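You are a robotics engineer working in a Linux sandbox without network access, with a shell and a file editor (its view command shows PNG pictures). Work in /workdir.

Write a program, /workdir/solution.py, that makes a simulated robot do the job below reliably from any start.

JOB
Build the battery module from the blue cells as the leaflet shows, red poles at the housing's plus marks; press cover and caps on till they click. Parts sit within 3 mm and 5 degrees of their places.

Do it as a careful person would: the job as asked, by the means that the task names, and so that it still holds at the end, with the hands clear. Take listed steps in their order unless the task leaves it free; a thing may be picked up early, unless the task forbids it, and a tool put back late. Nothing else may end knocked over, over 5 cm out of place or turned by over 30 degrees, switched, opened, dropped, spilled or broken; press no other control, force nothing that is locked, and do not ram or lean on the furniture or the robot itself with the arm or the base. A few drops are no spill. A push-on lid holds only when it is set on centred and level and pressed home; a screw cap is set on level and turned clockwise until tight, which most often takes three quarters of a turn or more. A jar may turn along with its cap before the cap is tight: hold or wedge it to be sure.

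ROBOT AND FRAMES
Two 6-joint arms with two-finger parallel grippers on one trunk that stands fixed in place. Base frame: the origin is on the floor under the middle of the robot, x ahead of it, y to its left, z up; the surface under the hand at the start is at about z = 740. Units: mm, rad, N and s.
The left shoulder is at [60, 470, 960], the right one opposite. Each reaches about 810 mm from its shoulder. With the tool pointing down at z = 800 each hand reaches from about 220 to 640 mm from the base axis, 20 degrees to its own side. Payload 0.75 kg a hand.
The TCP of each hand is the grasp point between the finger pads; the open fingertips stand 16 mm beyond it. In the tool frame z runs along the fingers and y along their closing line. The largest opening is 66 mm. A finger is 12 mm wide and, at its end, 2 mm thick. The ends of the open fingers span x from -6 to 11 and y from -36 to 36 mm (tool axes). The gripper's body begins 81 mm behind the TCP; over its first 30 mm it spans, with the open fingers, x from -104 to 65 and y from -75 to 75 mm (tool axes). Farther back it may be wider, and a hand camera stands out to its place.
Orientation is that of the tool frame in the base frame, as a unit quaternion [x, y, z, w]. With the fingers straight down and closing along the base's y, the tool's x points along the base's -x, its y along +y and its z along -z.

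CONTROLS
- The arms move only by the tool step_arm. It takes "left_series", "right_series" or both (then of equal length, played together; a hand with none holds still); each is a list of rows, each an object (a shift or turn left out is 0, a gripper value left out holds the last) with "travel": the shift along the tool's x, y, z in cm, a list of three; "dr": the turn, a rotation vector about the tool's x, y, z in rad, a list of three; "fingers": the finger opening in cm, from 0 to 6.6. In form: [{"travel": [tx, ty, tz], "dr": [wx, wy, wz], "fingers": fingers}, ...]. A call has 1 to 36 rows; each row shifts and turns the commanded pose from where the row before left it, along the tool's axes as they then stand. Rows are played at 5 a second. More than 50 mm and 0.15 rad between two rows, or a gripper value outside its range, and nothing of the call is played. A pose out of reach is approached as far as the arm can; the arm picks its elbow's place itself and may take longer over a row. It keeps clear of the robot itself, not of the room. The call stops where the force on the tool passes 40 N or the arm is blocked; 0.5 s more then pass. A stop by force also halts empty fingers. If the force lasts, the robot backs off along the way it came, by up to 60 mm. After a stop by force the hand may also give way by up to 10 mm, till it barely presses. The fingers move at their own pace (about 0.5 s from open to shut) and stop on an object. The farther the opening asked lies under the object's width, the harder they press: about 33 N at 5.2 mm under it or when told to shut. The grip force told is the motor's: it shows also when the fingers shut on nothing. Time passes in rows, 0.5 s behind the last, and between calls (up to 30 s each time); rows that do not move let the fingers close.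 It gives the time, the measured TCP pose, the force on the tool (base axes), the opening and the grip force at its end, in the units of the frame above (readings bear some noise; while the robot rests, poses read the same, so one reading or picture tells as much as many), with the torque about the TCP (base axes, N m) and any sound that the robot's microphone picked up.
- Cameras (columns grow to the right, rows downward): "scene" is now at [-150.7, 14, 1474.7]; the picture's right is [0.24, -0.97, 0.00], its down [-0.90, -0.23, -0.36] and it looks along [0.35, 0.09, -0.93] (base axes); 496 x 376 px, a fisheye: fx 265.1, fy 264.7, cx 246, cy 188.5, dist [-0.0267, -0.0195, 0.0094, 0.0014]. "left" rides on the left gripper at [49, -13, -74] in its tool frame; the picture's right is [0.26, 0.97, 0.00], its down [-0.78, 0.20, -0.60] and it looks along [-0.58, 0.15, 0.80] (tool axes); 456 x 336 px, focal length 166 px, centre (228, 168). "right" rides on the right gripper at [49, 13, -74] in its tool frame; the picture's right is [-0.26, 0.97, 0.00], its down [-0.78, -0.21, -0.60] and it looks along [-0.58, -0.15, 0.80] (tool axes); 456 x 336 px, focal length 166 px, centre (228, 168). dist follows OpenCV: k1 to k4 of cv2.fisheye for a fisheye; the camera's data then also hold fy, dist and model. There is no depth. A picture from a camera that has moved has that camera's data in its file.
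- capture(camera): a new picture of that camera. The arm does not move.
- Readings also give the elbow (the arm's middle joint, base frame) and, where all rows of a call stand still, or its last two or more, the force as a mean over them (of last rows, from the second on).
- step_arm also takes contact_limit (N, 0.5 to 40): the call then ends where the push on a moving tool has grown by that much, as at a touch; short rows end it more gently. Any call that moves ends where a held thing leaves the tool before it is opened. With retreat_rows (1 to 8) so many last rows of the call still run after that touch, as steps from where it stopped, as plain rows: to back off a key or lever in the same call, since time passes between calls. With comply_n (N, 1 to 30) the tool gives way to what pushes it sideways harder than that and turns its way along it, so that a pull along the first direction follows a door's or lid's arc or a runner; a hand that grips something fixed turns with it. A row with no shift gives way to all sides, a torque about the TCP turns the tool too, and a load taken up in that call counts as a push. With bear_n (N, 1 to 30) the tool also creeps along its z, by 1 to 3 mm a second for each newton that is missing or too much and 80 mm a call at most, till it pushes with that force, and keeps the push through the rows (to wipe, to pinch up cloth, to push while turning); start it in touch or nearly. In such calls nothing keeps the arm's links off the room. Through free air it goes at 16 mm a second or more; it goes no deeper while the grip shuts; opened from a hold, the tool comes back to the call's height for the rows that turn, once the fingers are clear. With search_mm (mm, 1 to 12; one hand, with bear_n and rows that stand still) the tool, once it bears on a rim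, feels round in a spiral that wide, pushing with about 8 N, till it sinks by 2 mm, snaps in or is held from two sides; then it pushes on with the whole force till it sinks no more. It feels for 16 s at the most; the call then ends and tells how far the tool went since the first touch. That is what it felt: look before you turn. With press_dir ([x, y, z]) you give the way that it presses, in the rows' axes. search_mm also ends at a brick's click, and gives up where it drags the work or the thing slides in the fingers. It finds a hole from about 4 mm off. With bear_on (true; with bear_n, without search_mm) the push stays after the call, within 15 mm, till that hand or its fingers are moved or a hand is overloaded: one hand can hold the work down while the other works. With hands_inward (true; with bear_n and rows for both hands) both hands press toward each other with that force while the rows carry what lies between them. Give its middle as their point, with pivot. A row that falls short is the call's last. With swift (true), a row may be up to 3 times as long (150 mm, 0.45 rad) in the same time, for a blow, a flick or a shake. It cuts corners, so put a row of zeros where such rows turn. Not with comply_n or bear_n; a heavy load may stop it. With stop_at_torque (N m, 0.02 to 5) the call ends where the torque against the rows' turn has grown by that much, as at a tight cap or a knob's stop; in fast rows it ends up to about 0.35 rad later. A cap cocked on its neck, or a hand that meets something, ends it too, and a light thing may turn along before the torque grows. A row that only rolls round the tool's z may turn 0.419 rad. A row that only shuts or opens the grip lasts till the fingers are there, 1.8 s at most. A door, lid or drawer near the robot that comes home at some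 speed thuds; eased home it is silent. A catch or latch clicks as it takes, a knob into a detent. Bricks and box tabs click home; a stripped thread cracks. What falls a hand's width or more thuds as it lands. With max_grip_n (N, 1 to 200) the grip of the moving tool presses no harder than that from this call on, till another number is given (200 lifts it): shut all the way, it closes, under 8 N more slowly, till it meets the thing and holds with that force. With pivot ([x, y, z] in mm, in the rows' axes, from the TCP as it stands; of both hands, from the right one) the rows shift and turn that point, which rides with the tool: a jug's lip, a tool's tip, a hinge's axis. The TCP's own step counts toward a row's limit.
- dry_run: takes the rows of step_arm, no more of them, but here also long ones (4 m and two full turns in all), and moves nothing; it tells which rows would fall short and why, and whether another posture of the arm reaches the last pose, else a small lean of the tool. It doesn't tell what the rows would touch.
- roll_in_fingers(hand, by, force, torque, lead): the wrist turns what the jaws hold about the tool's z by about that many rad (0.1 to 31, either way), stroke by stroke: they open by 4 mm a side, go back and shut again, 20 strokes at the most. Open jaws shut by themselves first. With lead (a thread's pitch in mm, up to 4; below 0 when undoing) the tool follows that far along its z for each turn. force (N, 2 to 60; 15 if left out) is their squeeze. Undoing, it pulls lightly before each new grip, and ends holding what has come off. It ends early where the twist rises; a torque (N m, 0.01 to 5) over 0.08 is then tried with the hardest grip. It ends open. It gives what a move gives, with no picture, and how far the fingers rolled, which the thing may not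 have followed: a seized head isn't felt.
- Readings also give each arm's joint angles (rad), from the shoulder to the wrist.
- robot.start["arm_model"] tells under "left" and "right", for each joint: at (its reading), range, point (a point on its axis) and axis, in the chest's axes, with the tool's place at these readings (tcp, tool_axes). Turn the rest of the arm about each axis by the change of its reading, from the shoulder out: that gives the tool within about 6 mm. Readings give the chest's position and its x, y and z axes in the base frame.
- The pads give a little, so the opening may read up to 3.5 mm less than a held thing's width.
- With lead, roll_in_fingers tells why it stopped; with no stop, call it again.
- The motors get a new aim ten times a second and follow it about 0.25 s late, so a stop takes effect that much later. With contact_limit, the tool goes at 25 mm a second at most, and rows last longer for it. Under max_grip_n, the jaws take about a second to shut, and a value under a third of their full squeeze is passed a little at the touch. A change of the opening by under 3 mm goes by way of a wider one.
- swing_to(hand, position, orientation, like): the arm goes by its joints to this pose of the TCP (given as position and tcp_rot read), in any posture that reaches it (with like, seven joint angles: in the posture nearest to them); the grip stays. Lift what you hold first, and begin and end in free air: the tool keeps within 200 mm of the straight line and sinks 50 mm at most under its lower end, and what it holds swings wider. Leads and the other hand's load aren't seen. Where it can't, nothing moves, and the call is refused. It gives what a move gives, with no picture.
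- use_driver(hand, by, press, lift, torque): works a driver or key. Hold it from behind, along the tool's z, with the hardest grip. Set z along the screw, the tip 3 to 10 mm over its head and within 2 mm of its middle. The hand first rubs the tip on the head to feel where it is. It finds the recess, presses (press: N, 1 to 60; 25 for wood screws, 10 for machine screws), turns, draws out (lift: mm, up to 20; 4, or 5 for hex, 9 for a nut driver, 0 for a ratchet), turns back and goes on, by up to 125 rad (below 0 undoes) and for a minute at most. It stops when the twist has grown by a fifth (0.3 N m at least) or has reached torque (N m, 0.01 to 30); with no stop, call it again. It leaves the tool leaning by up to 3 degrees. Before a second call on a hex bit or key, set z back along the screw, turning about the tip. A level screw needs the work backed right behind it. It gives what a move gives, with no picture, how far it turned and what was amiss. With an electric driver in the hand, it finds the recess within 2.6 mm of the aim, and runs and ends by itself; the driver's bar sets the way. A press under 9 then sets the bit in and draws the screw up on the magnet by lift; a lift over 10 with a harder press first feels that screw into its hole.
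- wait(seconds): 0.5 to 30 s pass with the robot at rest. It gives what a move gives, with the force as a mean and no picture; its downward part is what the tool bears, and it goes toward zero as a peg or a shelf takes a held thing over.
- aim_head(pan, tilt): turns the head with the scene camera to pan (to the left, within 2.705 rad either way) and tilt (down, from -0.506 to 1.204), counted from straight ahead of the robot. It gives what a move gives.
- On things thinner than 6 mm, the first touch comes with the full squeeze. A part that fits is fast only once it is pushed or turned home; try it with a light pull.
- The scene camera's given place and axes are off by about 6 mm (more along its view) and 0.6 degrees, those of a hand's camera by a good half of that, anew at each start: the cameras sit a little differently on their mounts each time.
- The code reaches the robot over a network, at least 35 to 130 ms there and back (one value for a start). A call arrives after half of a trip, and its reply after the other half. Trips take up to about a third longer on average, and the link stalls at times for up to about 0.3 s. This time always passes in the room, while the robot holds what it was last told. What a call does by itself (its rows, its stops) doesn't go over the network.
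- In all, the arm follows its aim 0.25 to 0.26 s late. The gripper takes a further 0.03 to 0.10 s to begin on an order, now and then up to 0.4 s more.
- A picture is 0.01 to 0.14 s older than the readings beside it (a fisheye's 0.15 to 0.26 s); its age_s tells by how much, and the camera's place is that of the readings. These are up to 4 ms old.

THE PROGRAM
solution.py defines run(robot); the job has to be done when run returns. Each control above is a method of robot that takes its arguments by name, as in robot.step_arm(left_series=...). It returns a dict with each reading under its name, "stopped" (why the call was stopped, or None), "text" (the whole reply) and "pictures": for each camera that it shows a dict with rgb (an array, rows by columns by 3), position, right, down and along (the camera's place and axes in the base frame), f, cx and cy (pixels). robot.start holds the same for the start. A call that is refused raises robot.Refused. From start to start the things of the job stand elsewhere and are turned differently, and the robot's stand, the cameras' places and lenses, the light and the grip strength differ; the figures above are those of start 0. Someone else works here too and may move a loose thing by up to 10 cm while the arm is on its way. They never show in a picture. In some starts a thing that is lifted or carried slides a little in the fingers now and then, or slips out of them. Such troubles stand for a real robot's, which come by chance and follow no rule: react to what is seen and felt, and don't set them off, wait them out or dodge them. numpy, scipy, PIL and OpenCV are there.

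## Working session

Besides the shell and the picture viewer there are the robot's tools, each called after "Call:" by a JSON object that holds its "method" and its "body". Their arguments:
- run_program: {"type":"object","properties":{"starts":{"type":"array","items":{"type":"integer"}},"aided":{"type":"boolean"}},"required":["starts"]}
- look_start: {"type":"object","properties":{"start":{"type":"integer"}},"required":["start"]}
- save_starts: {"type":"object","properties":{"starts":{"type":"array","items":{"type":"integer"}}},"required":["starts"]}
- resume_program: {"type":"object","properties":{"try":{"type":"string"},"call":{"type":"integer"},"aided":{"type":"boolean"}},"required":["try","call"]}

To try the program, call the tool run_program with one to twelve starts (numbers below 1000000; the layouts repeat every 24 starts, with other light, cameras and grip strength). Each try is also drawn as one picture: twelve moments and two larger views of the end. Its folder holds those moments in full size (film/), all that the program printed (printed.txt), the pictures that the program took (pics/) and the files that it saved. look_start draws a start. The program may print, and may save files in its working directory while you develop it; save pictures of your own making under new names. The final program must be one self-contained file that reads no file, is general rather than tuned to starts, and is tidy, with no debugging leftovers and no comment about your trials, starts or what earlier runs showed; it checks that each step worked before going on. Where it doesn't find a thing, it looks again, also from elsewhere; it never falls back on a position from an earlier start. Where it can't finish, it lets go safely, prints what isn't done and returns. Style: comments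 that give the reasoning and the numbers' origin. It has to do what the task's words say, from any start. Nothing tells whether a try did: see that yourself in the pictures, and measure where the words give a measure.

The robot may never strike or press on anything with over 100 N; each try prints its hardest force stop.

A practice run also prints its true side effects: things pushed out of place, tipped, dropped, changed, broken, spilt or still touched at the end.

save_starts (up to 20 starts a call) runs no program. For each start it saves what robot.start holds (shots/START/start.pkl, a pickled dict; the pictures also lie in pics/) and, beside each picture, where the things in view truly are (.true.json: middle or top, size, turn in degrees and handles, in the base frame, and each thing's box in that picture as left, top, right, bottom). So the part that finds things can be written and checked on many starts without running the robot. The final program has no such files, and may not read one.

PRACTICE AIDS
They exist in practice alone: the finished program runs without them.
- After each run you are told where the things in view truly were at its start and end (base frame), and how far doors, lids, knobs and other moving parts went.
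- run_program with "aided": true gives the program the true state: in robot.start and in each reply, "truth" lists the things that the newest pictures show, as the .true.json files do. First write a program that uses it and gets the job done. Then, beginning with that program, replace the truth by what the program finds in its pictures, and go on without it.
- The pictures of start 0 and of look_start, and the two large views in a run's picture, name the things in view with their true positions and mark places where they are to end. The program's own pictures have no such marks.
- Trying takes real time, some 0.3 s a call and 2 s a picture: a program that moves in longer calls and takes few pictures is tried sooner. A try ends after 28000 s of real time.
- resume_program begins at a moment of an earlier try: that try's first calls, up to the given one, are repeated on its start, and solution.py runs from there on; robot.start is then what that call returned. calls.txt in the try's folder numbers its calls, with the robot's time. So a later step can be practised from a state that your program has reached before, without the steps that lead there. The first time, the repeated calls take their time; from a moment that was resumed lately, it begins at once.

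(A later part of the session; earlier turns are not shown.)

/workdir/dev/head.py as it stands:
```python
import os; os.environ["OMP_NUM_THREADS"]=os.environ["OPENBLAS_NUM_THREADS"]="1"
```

```bash
cd /workdir; sed -n 330,490p src/g_job.py; cat src/f_arms.py
```

```text
                if miss()[2] > 2.5:
                    arm.press(10)
                note("down", arm.off(above(0), apply(part.pose, step.marks)).mean(0))
            for force in (10, 18, 26) if step.kind in PRESSED else ():
                if "snap" not in arm.sounds and miss()[2] < step.entry - 3 and np.hypot(*miss()[:2]) < 3.5:
                    arm.press(force)
                    note("pressed", force, arm.off(above(0), apply(part.pose, step.marks)).mean(0))
            if "snap" in arm.sounds and step.kind in PRESSED:
                break
            self.check_hold(arm)
            misfit = self.misfit(step, shift(-drop() * Z) @ arm.tool @ part.pose)
            note("held misfit", misfit)
            # A cell or the carrier that is nearly down slides the rest of the way by its own weight.
            if step.kind not in PRESSED and misfit < {CELL: 2.6, CARRIER: 1.5}.get(step.kind, 1):
                break
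            arm.rise(step.entry + RUN_UP - miss()[2])
        else:
            if step.kind in CAPS:       # both ends look alike, so it may well be upside down
                part.pose = part.pose @ shift(2 * step.kind.shape.middle) @ turn(X, np.pi)
            raise Setback(f"the {part.kind.name} does not go into its place")
        self.let_go(arm)
        note("misfit", self.misfit(step, part.pose), untwist(inv(self.places(step)[choice]) @ part.pose)[:3])
        if self.misfit(step, part.pose) >= 1 and step.kind not in PRESSED:
            raise Setback(f"the {part.kind.name} does not sit in its place")
        self.accept(step, part)

    def accept(self, step, part):
        """Ticks a step off. That its part rests on the module tells the filter how level it is, and how high."""
        step.part, part.built_in = part, True
        if step.kind not in PRESSED:
            place = max(self.places(step), key=lambda place: place[:3, 0] @ part.pose[:3, 0])
            self.world.tie(part, self.world.housing, place, spread((1.5, 1.5, 0.4), (0.4, 0.4, 2)))

    def recover(self):
        """Brings the hands into a known state, empty and clear of everything, and finds what went astray."""
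        for arm in self.arms.values():
            if arm.held and arm.gap < 4:
                self.forget(arm.held, arm.tool[:3, 3] * (1, 1, 0))
                arm.held = None
            if arm.held:
                self.put_down(arm)
        while self.lost:
            self.search(*self.lost.pop())

    def attempt(self, action, *arguments, tries=20):
        """Repeats an action until it tells that it is through."""
        while tries > 0:
            try:
                self.recover()
                if action(*arguments):
                    return True
                tries -= 1
            except (Setback, ValueError, IndexError, cv2.error) as setback:     # also a fit or plan with no data
                print("Setback:", setback)
                self.world.mishaps += [arm.tool for arm in self.arms.values()]
                tries -= getattr(setback, "tries", 1)
        return False

    # ---- the order of work

    def module(self):
        return [Thing(step.kind, self.places(step)[0], None) for step in self.steps]

    def move_aside(self, part, limit):
        """Puts a part where it can wait for its turn, unless that costs more than the limit. Returns whether it did."""
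        step = next(step for step in self.steps if step.kind is part.kind and not step.part)
        later = Relief([thing for thing in self.world.things if thing is not part] + self.module())
        leg = plan(self.world, part, self.goals(step), step.lift, later)
        note("ROOM", leg)
        if leg.cost < limit:
            self.put_down(self.pick(leg), leg.stop)
        return leg.cost < limit

    def clear_way(self, part):
        """Moves aside a neighbour that keeps the hand from a part, or else pushes the part. Returns whether it did."""
        cost = ways_to_pick(self.world, part)[1].min()
        neighbour = in_the_way(self.world, part, cost)
        if neighbour is not None and self.move_aside(neighbour, HOPELESS):
            return True
        if cost >= HOPELESS and not self.on_module(part):
            new_cost, *push = plan_push(self.world, part)
            note("PUSH", part.kind.name, part.middle, cost, new_cost)
            if new_cost < cost - 5:
                self.push(part, *push)
                return True
        return False

    def make_room(self):
        """Moves a part that the finished module would shut in, while the housing is empty. Returns if none is left."""
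        world = self.world
        staying = [thing for thing in world.things if thing.kind not in (CELL, CARRIER)]
        for part in (part for kind in (CARRIER, COVER) + SMALL for part in world.all_of(kind)):
            later = Relief([thing for thing in staying if thing is not part] + self.module())
            cost = min(effort(world, later, side, grasps, part.pose[None]).min()
                       for side in SIDES for grasps in GRASPS[part.kind] if not grasps.rough)
            limit = np.inf if cost >= HOPELESS else cost + 2 * STOP_COST + EASY
            if cost > 6 and (cost >= HOPELESS and self.clear_way(part) or self.move_aside(part, limit)):
                return False
        return True

    def fell_into_place(self, step, part):
        """Whether a part that got out of the fingers sits right all the same, as pictures from several sides show."""
        if step.kind in PRESSED or self.misfit(step, part.pose) > 1.5:
            return False
        found = [self.world.measure(part, picture) for picture in self.look_round(part.middle)]
        return any(found) and self.misfit(step, part.pose) < 1

    def advance(self, step):
        """Takes a part one leg nearer to the step's place. Returns whether it is there."""
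        def loose(kind=step.kind):
            return [part for part in self.world.all_of(kind) if not part.built_in]

        if not loose():
            self.search(step.kind)
        if not loose():
            for cover in loose(COVER) if step.kind in SMALL else ():    # the last thing left that could hide it
                self.move_aside(cover, HOPELESS)
            raise Setback(f"no {step.kind.name} is to be seen", 5)
        parts = [part for part in loose() if self.on_module(part)][:1] or loose()
        if self.fell_into_place(step, parts[0]):
            self.accept(step, parts[0])
            return True
        goals = self.goals(step)
        part = min(parts, key=lambda part: plan(self.world, part, goals, step.lift, stops=()).cost)
        if self.clear_way(part):
            return False
        leg = plan(self.world, part, goals, step.lift)
        note("LEG", leg)
        if leg.cost == np.inf:
            self.lose(part, part.middle, "can't be reached", 3)
        arm = self.pick(leg)
        if leg.home:
            self.build_in(arm, step)
        else:
            self.put_down(arm, leg.stop)
        return step.part is not None

    def build(self):
        if not self.attempt(self.survey, iter((0.05, -0.2, 0.3)), tries=3):
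            return
        self.attempt(self.make_room)
        for step in self.steps:
            if not self.attempt(self.advance, step):
                return

    def withdraw(self):
        for side in SIDES:
            self.park(side)
        return True


def run(robot):
    job = Job(robot)
    job.build()
    job.attempt(job.withdraw, tries=8)
    undone = [step.kind.name for step in job.steps if not step.part]
    print("Not done: " + ", ".join(undone) if undone else "The module is built.")


# ----------------------------------------------------------------------------------------------------------------- arms
# A joint comes to rest off its command: by SAG for each N m of weight, and short by its friction. Both were fitted to
# readings, with these masses (link, place, kg), and are added to the rows in advance.

MASSES = ((1, 0.7 * UPPER_ARM, 0.79), (2, 105 * Z, 0.32), (3, -45 * Z, 0.41), (4, 40 * Z, 0.115),
          (5, (-10, 0, 95), 0.65))
SAG = np.array([0, 2.8, 2.6, 15, 9.5, 0]) / 1000
FRICTION = np.array([4.7, 4.4, 5.3, 1, 1, 4.6]) / 1000
LOAD_FRICTION = np.array([0, 1.1, 0.45, 2.5, 1.5, 0]) / 1000
SCATTER = spread(0.8, 0.13)         # every call's aim is off by about this, anew each time
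UNSURE = spread(10, 1.5)            # how well the command is known after the robot has changed it by itself
BRISK, GENTLE, CREEP = 30.0, 14.0, 4.0      # mm a row; 300 mm count as 1 rad


def torques(joints, load):
    frames, total = chain(joints), np.zeros(joints.shape)
    for last, place, mass in MASSES + ((5, HAND * Z, load),):
        centre = apply(frames[last], np.array([place], float))[..., 0, :]
        for joint in range(last + 1):
            moment = np.cross(centre - frames[joint][..., :3, 3], -9.81e-3 * mass * Z)
            total[..., joint] += (frames[joint][..., :3, :3] @ AXES[joint] * moment).sum(-1)
    return total


def eased(length):
    """Stations along a way of so many full rows, with a soft start and a softer end."""
    for count in range(1, 99):
        speeds = np.minimum(1, np.minimum(np.arange(1, count + 1) / 2.5, np.arange(count, 0, -1) / 4))
        if speeds.sum() >= length:
            return np.cumsum(speeds) * length / speeds.sum()


def row_lengths(joints):
    """The tool's steps from each posture to the next, and their sizes in mm."""
    tools = chain(joints)[-1]
    steps = untwist(inv(tools[:-1]) @ tools[1:])
    return steps, np.maximum(np.linalg.norm(steps[:, :3], axis=1), 300 * np.linalg.norm(steps[:, 3:], axis=1))


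class Arm:
    """Moves one arm in true poses: the world's estimate of its errors and its sag and friction are allowed for.

    Rows only add to the robot's command, which can't be read. So the command (aim, as joint angles) and the strength of
    the friction are estimated by a small Kalman filter from where free moves end.
    """

    def __init__(self, robot, world, side):
        self.robot, self.world, self.side = robot, world, side
        self.reply, self.palette = robot.start, Palette()
        self.held, self.opening, self.sounds = None, 66, ""
        self.friction, self.covariance = 1.0, np.diag([0] * 6 + [0.15 ** 2])
        self.aim, self.ways = self.command(self.joints, 0), np.zeros(6)
        self.doubt_aim(spread(2, 0.4))

    @property
    def joints(self):
        return read_joints(self.reply, self.side)

    @property
    def tool(self):
        return self.world.tool(self.side, self.joints)

    @property
    def gap(self):
        return self.reply[self.side + "_finger_gap"]

    # ---- the command

    def yielding(self, joints, push=0):
        """The sag and the friction of each joint, in rad, while the tool pushes down with so many N."""
        weight = torques(joints, (self.held.kind.mass if self.held else 0) - push / 9.81)
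        return SAG * weight, FRICTION + LOAD_FRICTION * np.abs(weight)

    def command(self, joints, ways, push=0):
        """What to command for the joints to arrive at these angles, each coming from the given way (-1 to 1)."""
        sag, friction = self.yielding(joints, push)
        return joints - sag + ways * self.friction * friction

    def doubt_aim(self, doubt):
        carry = adjoint(chain(self.aim)[-1]) * doubt
        self.covariance[:6, :6] += carry @ carry.T

    def learn(self, miss, moved):
        """One update of the filter after a free move. Returns whether the miss can be put down to the command."""
        to_joints = np.linalg.inv(jacobian(self.aim))
        rows = np.c_[to_joints @ adjoint(inv(chain(self.aim)[-1])), -self.ways * self.yielding(self.joints)[1]]
        # A joint that hardly moved may stick anywhere within its friction, and so tells only of a miss beyond that.
        noise = np.where(np.abs(miss) > 0.015, 0.009, 0.02)
        noise[(np.abs(self.ways) > 0.99) & (np.abs(moved) > 0.01)] = 0.0015
        total = rows @ self.covariance @ rows.T + (to_joints * SCATTER ** 2) @ to_joints.T + np.diag(noise ** 2)
        if miss @ np.linalg.solve(total, miss) > 60:
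            self.doubt_aim(UNSURE)
            return False
        gain = self.covariance @ rows.T @ np.linalg.inv(total)
        change = gain @ miss
        self.aim, self.friction = self.aim + rows[:, :6] @ change[:6], self.friction + change[6]
        self.covariance = self.covariance - gain @ rows @ self.covariance
        self.doubt_aim(spread(0.08, 0.01))
        return True

    def call(self, rows, **options):
        try:
            self.reply = self.robot.step_arm(**{self.side + "_series": rows}, **options)
        except self.robot.Refused as refusal:
            raise Setback(f"a move was refused: {refusal}") from refusal
        self.sounds += str(self.reply.get("heard", ""))
        if self.reply["stopped"] or options:
            self.aim = self.command(self.joints, 0, options.get("bear_n", 0))
            self.doubt_aim(UNSURE)
        return self.reply["stopped"]

    def send(self, aims, opening=None):
        """Plays a series of commands, split up where a row would be too long. Returns why it was stopped, if it was."""
        aims = np.vstack([self.aim, aims])
        while (long := np.flatnonzero(row_lengths(aims)[1] > 42)).size:
            aims = np.insert(aims, long + 1, (aims[long] + aims[long + 1]) / 2, 0)
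        steps = row_lengths(aims)[0]
        for first in range(0, len(steps), 35):
            rows = [{"travel": (step[:3] / 10).tolist(), "dr": step[3:].tolist()} for step in steps[first:first + 35]]
            if opening is not None:
                rows[0]["fingers"] = opening / 10
            if stopped := self.call(rows + [{}]):
                return stopped
            self.aim = aims[first + len(rows)]
        return None

    def play(self, path, pace, opening=None):
        """Follows joint angles. Returns why it was stopped, if it was."""
        path = np.vstack([self.joints, path])
        marks = np.r_[0, np.cumsum(row_lengths(path)[1] / pace + 1e-9)]
        calls = int(marks[-1] / 30) + 1
        for number in range(calls):
            stations = number * marks[-1] / calls + eased(marks[-1] / calls)
            targets = np.array([np.interp(stations, marks, angles) for angles in path.T]).T
            # A joint that has less than 1.5 mrad to go is left in the middle of its friction, where it stays put.
            ways = [np.zeros(6)]
            for change in np.diff(targets, axis=0, prepend=self.joints[None]):
                ways.append(np.clip(ways[-1] + change / 0.0015, -1, 1))
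            self.ways = ways[-1]
            if stopped := self.send(self.command(targets, np.array(ways[1:])), opening):
                return stopped
        return None

    # ---- moves

    def line(self, *poses):
        """Joint angles that take the tool straight from each pose to the next."""
        shares = np.arange(1, 13) / 12
        return np.vstack([self.world.joints(self.side, start @ twist(np.outer(shares, untwist(inv(start) @ end))))
                          for start, end in zip((self.tool,) + poses, poses)])

    def off(self, pose, points):
        """How far points that ride on the tool are from where this pose of it would have them."""
        return apply(self.tool, points) - apply(pose, points)

    def move(self, path, pace=GENTLE, opening=None):
        """A move through free air."""
        def missed():
            return np.abs(self.off(self.world.tool(self.side, path[-1]), TIP[None])).max()

        start = self.joints
        stopped = self.play(path, pace, opening)
        for _ in range(2):
            if stopped or not self.learn(self.joints - path[-1], self.joints - start) or missed() < 6:
                break
            start = self.joints
            stopped = self.play(path[-1:], GENTLE)
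        if stopped or missed() > 9:
            raise Setback(stopped or f"something is in the way of the {self.side} hand")

    def travel(self, pose, opening=None):
        gaps = self.gap, self.gap if opening is None else opening
        path = route(self.world, self.side, self.joints, self.world.joints(self.side, pose), gaps, self.held)
        self.move(path[1:], BRISK, opening)

    def rise(self, height):
        self.move(self.line(shift(height * Z) @ self.tool))

    def lower(self, pose, height, pace):
        """Comes straight down onto a pose from that height, having made up for any sideways error above it.

        The arm gives by about 1 mm for each N, so a touch on the way is gentle.
        """
        if stopped := self.play(self.line(shift(height * Z) @ pose, pose), pace):
            raise Setback(stopped)

    def press(self, force):
        """Pushes straight down and eases off again, by commanding the sag that such a force would cause."""
        pushes = force * np.r_[np.linspace(0.1, 1, 8), 1, 1, np.linspace(0.8, 0, 5)]
        if stopped := self.send([self.command(self.joints, self.ways * (push > 0), push) for push in pushes]):
            raise Setback(stopped)

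    def feel_for_hole(self):
        self.call([{}], bear_n=8, search_mm=4, press_dir=(-self.tool[2, :3]).tolist())

    def grip(self, opening):
        self.call([{"fingers": opening / 10}, {}])

    def capture(self):
        reply = self.robot.capture(camera=self.side)
        self.sounds += str(reply.get("heard", ""))
        picture = Picture(self.side, reply["pictures"][self.side], self.palette, self.reply)
        self.world.place_camera(picture)
        return picture
```

```bash
cd /workdir; sed -n 255,305p runs/024_start263/trace.txt | cut -c1-220; sed -n 385,395p runs/024_start263/trace.txt | cut -c1-200;  sed -n 545,572p runs/024_start263/trace.txt | cut -c1-220
```

```text
    look#38 cell held=True ok=True pres 1.16 agree 0.76 d [0.1 0.1 0.3] [ 0.1 -0.1 -0. ] true [16.  0. 56.] yaw 0 tilt 2 err [ 0.1  1.8 -0.9]
   held misfit 0.45
    call#169 t441 l n2  gap66.0 F[-4  4  2]  
    call#170 t443 l n7  gap66.0 F[-2  2 -5]  
      miss [ 0.5 -0.2 -0.5] q [  0.2   6.4 -11.1   0.7   6.7  -4. ] way [-0.2 -1.  -1.   1.   1.  -1. ] fr [0.99] at [-0.726, 0.925, 0.709, -0.215, 1.344, -2.185] aim [-0.727, 0.8784, 0.7037, -0.2158, 1.3377, -2.1856]
    look#39 cell held=False ok=True pres 1.04 agree 0.82 d [ 1.  -2.4  1.2] [-2.3 -0.2 -0.9] true [15.  0. 55.] yaw 0 tilt 0 err [0.2 2.1 1.3]
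   misfit 0.82 [-0.  -4.3  1.9]
 PUSH cell [398.2 308.9 771. ] 156.84 152.02
 LEG cell [398. 309. 771.] up-0.02 left cost inf home False stop [398.  32.] rough False w56 lean 102
Setback: the cell can't be reached
    call#172 t456 l n20  gap66.0 F[ 8 -5  0]  
      miss [ 1.1 -0.9  0.3] q [-2.9  4.3 -6.2  3.8  2.5 -5. ] way [ 1. -1.  1.  1. -1.  1.] fr [1.00] at [-0.524, 0.016, 1.904, 0.07, 1.25, -0.442] aim [-0.5164, -0.0109, 1.9081, 0.0683, 1.246, -0.4324]
    call#174 t462 l n25  gap66.0 F[-9  6 -2]  
      miss [-0.7 -0.8 -0.6] q [-3.5  1.8 -0.4  2.3  1.8 -2.3] way [-1.  1. -1.  1.  1. -1.] fr [1.00] at [-0.532, 0.213, 1.646, 0.075, 1.314, -2.543] aim [-0.5331, 0.2057, 1.6308, 0.0751, 1.314, -2.5453]
    call#176 t468 l n25  gap66.0 F[ 8 -4  0]  
    call#177 t474 l n25  gap66.0 F[ 8 -4  0]  
      miss [-0.9 -0.2  0.3] q [-3.   0.  -1.   3.3  5.2 -7.7] way [ 1. -1.  1. -1. -1.  1.] fr [1.00] at [-0.382, 0.131, 1.756, 0.072, 1.292, 1.791] aim [-0.3743, 0.1057, 1.755, 0.0674, 1.2861, 1.8033]
SEARCHED cell [398.2 308.9 771. ] -> [([398.0, 310.0, 770.0], np.float64(-0.05))]  true [-258.  -91.   24.] yaw 0 tilt 90 err [-0.9 -0.5 -0.5]
 PUSH cell [397.7 309.9 769.6] 130.30 151.45
 LEG cell [398. 310. 770.] up-0.05 left cost 139.9 home False stop [ 407. -106.] rough True w57 lean 32
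    call#179 t490 l n31  gap66.0 F[2 0 3]  
      miss [-1.2 -0.1  0.4] q [-2.9 -3.5  2.  -8.5  2.   6.6] way [-0.8  1.   1.   1.  -1.  -1. ] fr [1.00] at [-0.726, 0.15, 2.431, 1.318, 0.426, -2.051] aim [-0.727, 0.1505, 2.4295, 1.3303, 0.4244, -2.0622]
    look#40 cell held=False ok=True pres 1.22 agree 0.70/0.70 d [-2.2  0.2 -0.4] [1.8 3.1 6. ] true [-258.  -91.   24.] yaw 0 tilt 90 err [ 0.1 -0.1  0.5]
    call#181 t494 l n13  gap66.0 F[-6  3 18]  
      miss [ 4.3 -0.4  8.4] q [  0.6 -22.9  -1.9 -24.9   9.5  27.1] way [ 1.   1.   1.   1.   0.5 -1. ] fr [1.00] at [-0.644, 0.262, 2.44, 1.758, 0.281, -2.501] aim [-0.6399, 0.2814, 2.4433, 1.7854, 0.2746, -2.5327]
    call#182 t497 l n13  gap66.0 F[ 0 -1  5]  
      miss [-1.5 -0.6 -0.1] q [-2.6 -1.7  1.8 -9.2 -2.8  1.3] way [-0.7  1.   0.9  1.   1.  -1. ] fr [1.00] at [-0.651, 0.288, 2.45, 1.813, 0.272, -2.571] aim [-0.6519, 0.2862, 2.4491, 1.8247, 0.2788, -2.5768]
    call#183 t500 l n14  gap66.0 F[-12   4  18]  
      miss [0.1 2.2 4.5] q [ -0.2 -17.4   8.5 -12.1   9.3   0. ] way [ 1.   1.   1.   1.   0.9 -1. ] fr [1.00] at [-0.644, 0.269, 2.452, 1.784, 0.281, -2.541] aim [-0.6391, 0.2829, 2.4448, 1.7986, 0.2754, -2.5456]
    call#184 t502 l n2  gap62.7 F[-10   3  17]  
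    call#185 t504 l n7  gap59.5 F[ 1  1 -8]  
      miss [ 0.2 -1.   0.8] q [-4.6 -0.8 -1.9  3.7  4.5 -9.5] way [-0.3 -1.  -1.  -1.   1.   1. ] fr [1.00] at [-0.649, 0.103, 2.436, 1.121, 0.319, -1.854] aim [-0.6458, 0.0769, 2.4218, 1.1197, 0.316, -1.8399]
    look#41 cell held=True ok=True pres 1.38 agree 0.06/0.06/0.10/0.52 d [-38.1  15.9   7.4] [11.8 25.6  1.5] true [-257.  -93.   49.] yaw -47 tilt 56 err [1.1 0.9 4.2]
    call#187 t511 l n23  gap59.0 F[0 1 1]  
      miss [-0.7  0.8  0.4] q [ 0.4 -2.2 -0.1  7.3  4.5 -6.4] way [ 1.  1.  1. -1. -1.  1.] fr [0.99] at [-0.49, 0.216, 2.056, -0.693, 0.77, -1.724] aim [-0.4858, 0.2104, 2.0525, -0.7102, 0.7649, -1.713]
    look#42 cell held=True ok=True pres 1.25 agree 0.58 d [-0.2  3.1 -0.2] [ 2.2  0.5 -0.4] true [-130. -112.   91.] yaw 25 tilt 21 err [-14.3  -0.7  -2.1]
    call#189 t514 l n9  gap59.0 F[2 0 5]  
      miss [ 0.7 -1.3  2.2] q [-2.3 -4.  -2.6  1.4 -0.  -7.4] way [-0.9  1.   1.  -1.  -1.   1. ] fr [0.99] at [-0.513, 0.307, 2.101, -0.803, 0.623, -1.587] aim [-0.515, 0.3028, 2.1009, -0.8127, 0.6228, -1.575]
    call#190 t515 l n2  gap66.0 F[1 1 4]  
    call#191 t517 l n7  gap66.0 F[ 0  0 -5]  
      miss [-2.   0.3 -0.8] q [-1.8 -0.1  1.8  5.1  4.5 -9.1] way [-0.2 -1.  -1.   1.   1.  -1. ] fr [0.99] at [-0.515, 0.199, 2.072, -0.668, 0.721, -1.761] aim [-0.514, 0.1742, 2.0561, -0.6743, 0.7175, -1.7565]
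    look#43 cell held=False ok=True pres 1.55 agree 0.02/0.00/0.03/0.42 d [-70.2  30.   18.1] [21.8 76.3 -0.2] true [-112. -115.    7.] yaw 11 tilt 90 err [-2.8 -0.2 15.7]
 LEG cell [375. 166. 769.] up0.18 left cost 7.0 home False stop [413.  -0.] rough False w56 lean 43
    call#193 t524 l n20  gap66.0 F[-9  3  1]  
    call#194 t529 l n20  gap66.0 F[2 0 4]  
      miss [ 0.  -0.2  0.7] q [ -0.7  -0.9  -3.6   9.1   3.  -11.3] way [ 1.  1.  1. -1. -1.  1.] fr [1.00] at [-0.424, 0.41, 2.07, -1.086, 0.833, 1.833] aim [-0.4186, 0.4054, 2.0739, -1.101, 0.8312, 1.8489]
    look#44 cell held=False ok=True pres 1.74 agree 0.06/0.06/0.75 d [ 5.2 -3.3 -3.5] [ -1.5   9.2 -14.8] true [-112. -115.    7.] yaw 11 tilt 90 err [-1.1 -0.5  1.5]
Setback: the cell lies otherwise than was thought
 LEG cell [374. 164. 754.] up0.03 left cost 10.1 home False stop [387. 173.] rough False w56 lean 43
    call#196 t533 l n7  gap66.0 F[ 8 -3 -4]  
      miss [-0.7 -0.   0.4] q [-2.4 -3.4  4.1 -6.1 -3.8  5. ] way [-1. -1.  1. -1. -1.  1.] fr [1.00] at [-0.489, 0.384, 2.231, -1.485, 0.606, 2.358] aim [-0.4913, 0.3617, 2.2278, -1.4836, 0.6115, 2.3576]
   misfit 0.29 [-1.   0.7 -0.1]
 LEG copper strap [366. 143. 745.] up1.00 left cost 1.0 home True stop None rough False w12.8 lean 11
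    call#244 t647 r n30  gap66.0 F[ 4 -1  4]  
      miss [2.  0.5 0.6] q [ 9.8  2.6 -3.6 -1.1 -2.7  7.6] way [-1. -1.  1. -1.  1. -1.] fr [0.98] at [-0.607, -0.595, 2.04, 0.108, 1.689, -0.019] aim [-0.6215, -0.6068, 2.041, 0.109, 1.6922, -0.0312]
    call#245 t652 l n24  gap21.8 F[-5  7  2]  
      miss [-0.9 -0.   0.3] q [-1.5  1.2 -5.1 -2.4 12.2 -0.1] way [-1.  1. -1.  1. -1. -1.] fr [1.01] at [-0.885, 0.487, 1.806, 0.211, 0.716, -0.543] aim [-0.8883, 0.4788, 1.7971, 0.2159, 0.7013, -0.5
    look#61 copper strap held=False ok=False pres -0.98 agree 0.00/0.00/-1.00/-1.00 d [0. 0. 0.] [0. 0. 0.] true [ -48. -123.   -1.] yaw 78 tilt 0 err [-44.4  -0.8  -0.1]
Setback: the copper strap is not where it was
    call#247 t656 l n9  gap66.0 F[ 0  1 -6]  
      miss [-0.3  0.5 -0.2] q [-0.9  1.5 -1.5  2.5  4.9  0.9] way [-1. -1. -1. -1.  1. -1.] fr [1.01] at [-0.908, 0.286, 1.578, 0.07, 1.312, -0.824] aim [-0.9118, 0.2553, 1.5636, 0.0676, 1.3079, -0.82
    call#249 t660 l n19  gap66.0 F[-8  9 -2]  
    call#352 t915 l n10  gap24.5 F[-5  6 14]  
      miss [1.3 0.3 6.9] q [  2.  -15.    2.1   0.9   8.2  -3.2] way [ 1.  1.  1.  1. -1. -1.] fr [1.02] at [-0.956, 0.749, 1.449, 0.204, 0.998, 1.344] aim [-0.9532, 0.7552, 1.4461, 0.2048, 0.989, 1.3425]
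    call#353 t917 l n8  gap24.7 F[-6  8 14]  
      miss [ 0.9 -2.5  8.9] q [ -2.7 -18.3   0.5   2.5   4.9   0.9] way [-0.9  1.  -0.3  1.  -1.  -1. ] fr [1.02] at [-0.962, 0.749, 1.449, 0.206, 0.99, 1.346] aim [-0.9635, 0.7585, 1.4388, 0.2052, 0.9843, 1.3404]
    call#354 t919 l n8  gap24.3 F[-8 11 18]  
      miss [ 2.1 -0.4 10.6] q [  1.8 -21.   -1.4   1.7  15.6   1.7] way [ 1.   1.   0.9  1.  -1.  -1. ] fr [1.02] at [-0.956, 0.747, 1.454, 0.206, 0.993, 1.347] aim [-0.953, 0.7592, 1.4537, 0.206, 0.9766, 1.3406]
    call#355 t920 l n2  gap24.1 F[-8 10 18]  
    call#356 t922 l n7  gap25.2 F[ 0  2 -6]  
      miss [-0.1  1.3 -0.5] q [ 0.4 -0.7  3.7  3.2 -0.2 -0.2] way [-0.2 -1.  -1.  -1.   1.   1. ] fr [1.02] at [-0.956, 0.672, 1.447, 0.202, 1.077, 1.36] aim [-0.9575, 0.6379, 1.4286, 0.1983, 1.0785, 1.3648]
Setback: the fingers don't get down to the copper strap
 LEG copper strap [368.  99. 745.] up1.00 left cost 8.1 home False stop [627. 387.] rough True w15 lean 15
    call#357 t932 l n20  gap25.2 F[-5  7  2]  
    call#358 t937 l n20  gap25.2 F[-5 11  2]  
      miss [-0.5  0.  -0. ] q [-2.1 -1.4  3.4  3.7 -2.1 -2. ] way [-1.  1. -1.  1.  1. -1.] fr [1.02] at [-1.011, 0.698, 1.412, 0.358, 1.145, -1.904] aim [-1.0137, 0.6907, 1.3939, 0.3593, 1.1493, -1.9067]
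    look#83 copper strap held=False ok=True pres 0.54 agree 0.60 d [ 0.3 -0.4 -0.1] [ 0.5  0.2 -0.6] true [ -48. -123.   -1.] yaw 78 tilt 0 err [-0.3  0.5  0.1]
    call#360 t940 l n10  gap24.7 F[-3  4 13]  
      miss [ 2.7 -0.8  7.8] q [  1.9 -14.3  -2.5   3.3   7.9   0.4] way [ 1.   1.   0.8  1.  -1.  -1. ] fr [1.02] at [-1.005, 0.764, 1.433, 0.374, 1.04, -1.927] aim [-1.0021, 0.7694, 1.4338, 0.3754, 1.032, -1.9321]
    call#361 t942 l n8  gap24.5 F[-4  5 14]  
      miss [ 1.1 -2.5  9.7] q [ -2.2 -20.2   1.    2.1   5.5   4.7] way [-0.9  1.   0.7  1.  -1.  -1. ] fr [1.02] at [-1.011, 0.759, 1.443, 0.374, 1.031, -1.927] aim [-1.013, 0.7704, 1.4396, 0.3766, 1.0254, -1.9364]
    call#362 t944 l n8  gap24.3 F[-5  7 17]  
      miss [ 1.7 -1.4 11.5] q [ -1.7 -22.   -1.7   5.6  16.    0.7] way [ 1.   1.   0.6  1.  -1.  -1. ] fr [1.02] at [-1.009, 0.759, 1.445, 0.379, 1.035, -1.932] aim [-1.0025, 0.7722, 1.4433, 0.378, 1.0189, -1.9374]
    call#363 t945 l n2  gap24.5 F[-6  5 17]  
    call#364 t947 l n7  gap25.2 F[ 0  1 -6]  
      miss [ 0.1  1.3 -1.4] q [0.4 2.3 1.7 3.3 0.6 1.9] way [-0.2 -1.  -1.  -1.   1.   1. ] fr [1.02] at [-1.009, 0.688, 1.438, 0.368, 1.114, -1.902] aim [-1.0105, 0.6508, 1.4217, 0.3665, 1.1155, -1.8993]
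Setback: the fingers don't get down to the copper strap
 LEG copper strap [368.  99. 745.] up1.00 left cost 11.1 home False stop [627. 452.] rough True w15 lean 3
    call#365 t956 l n15  gap25.2 F[ 1 -2  2]  
      miss [ 0.1  1.3 -0.8] q [  1.9  -4.2  11.3  -0.7 -12.7   1.7] way [ 1.   1.   1.  -1.  -1.   0.1] fr [1.02] at [-0.89, 0.618, 1.548, 0.044, 0.953, -2.576] aim [-0.8872, 0.6142, 1.5358, 0.0443, 0.965, -2.5773]
```

```bash
cd /workdir; ./build.sh dev/tail.py; cat build.sh
```

```text
#!/bin/bash
# build.sh [tail]: concatenates src/*.py (and a dev-only tail) into solution.py; without a tail the note() lines are dropped
cd /workdir; cat src/*.py > dev/sol.py
if [ -n "$1" ]; then cat dev/head.py src/*.py "$@" > solution.py; else cat src/*.py | grep -v '^ *note(' > solution.py; fi
python3 -c "import ast;ast.parse(open('solution.py').read())"
```

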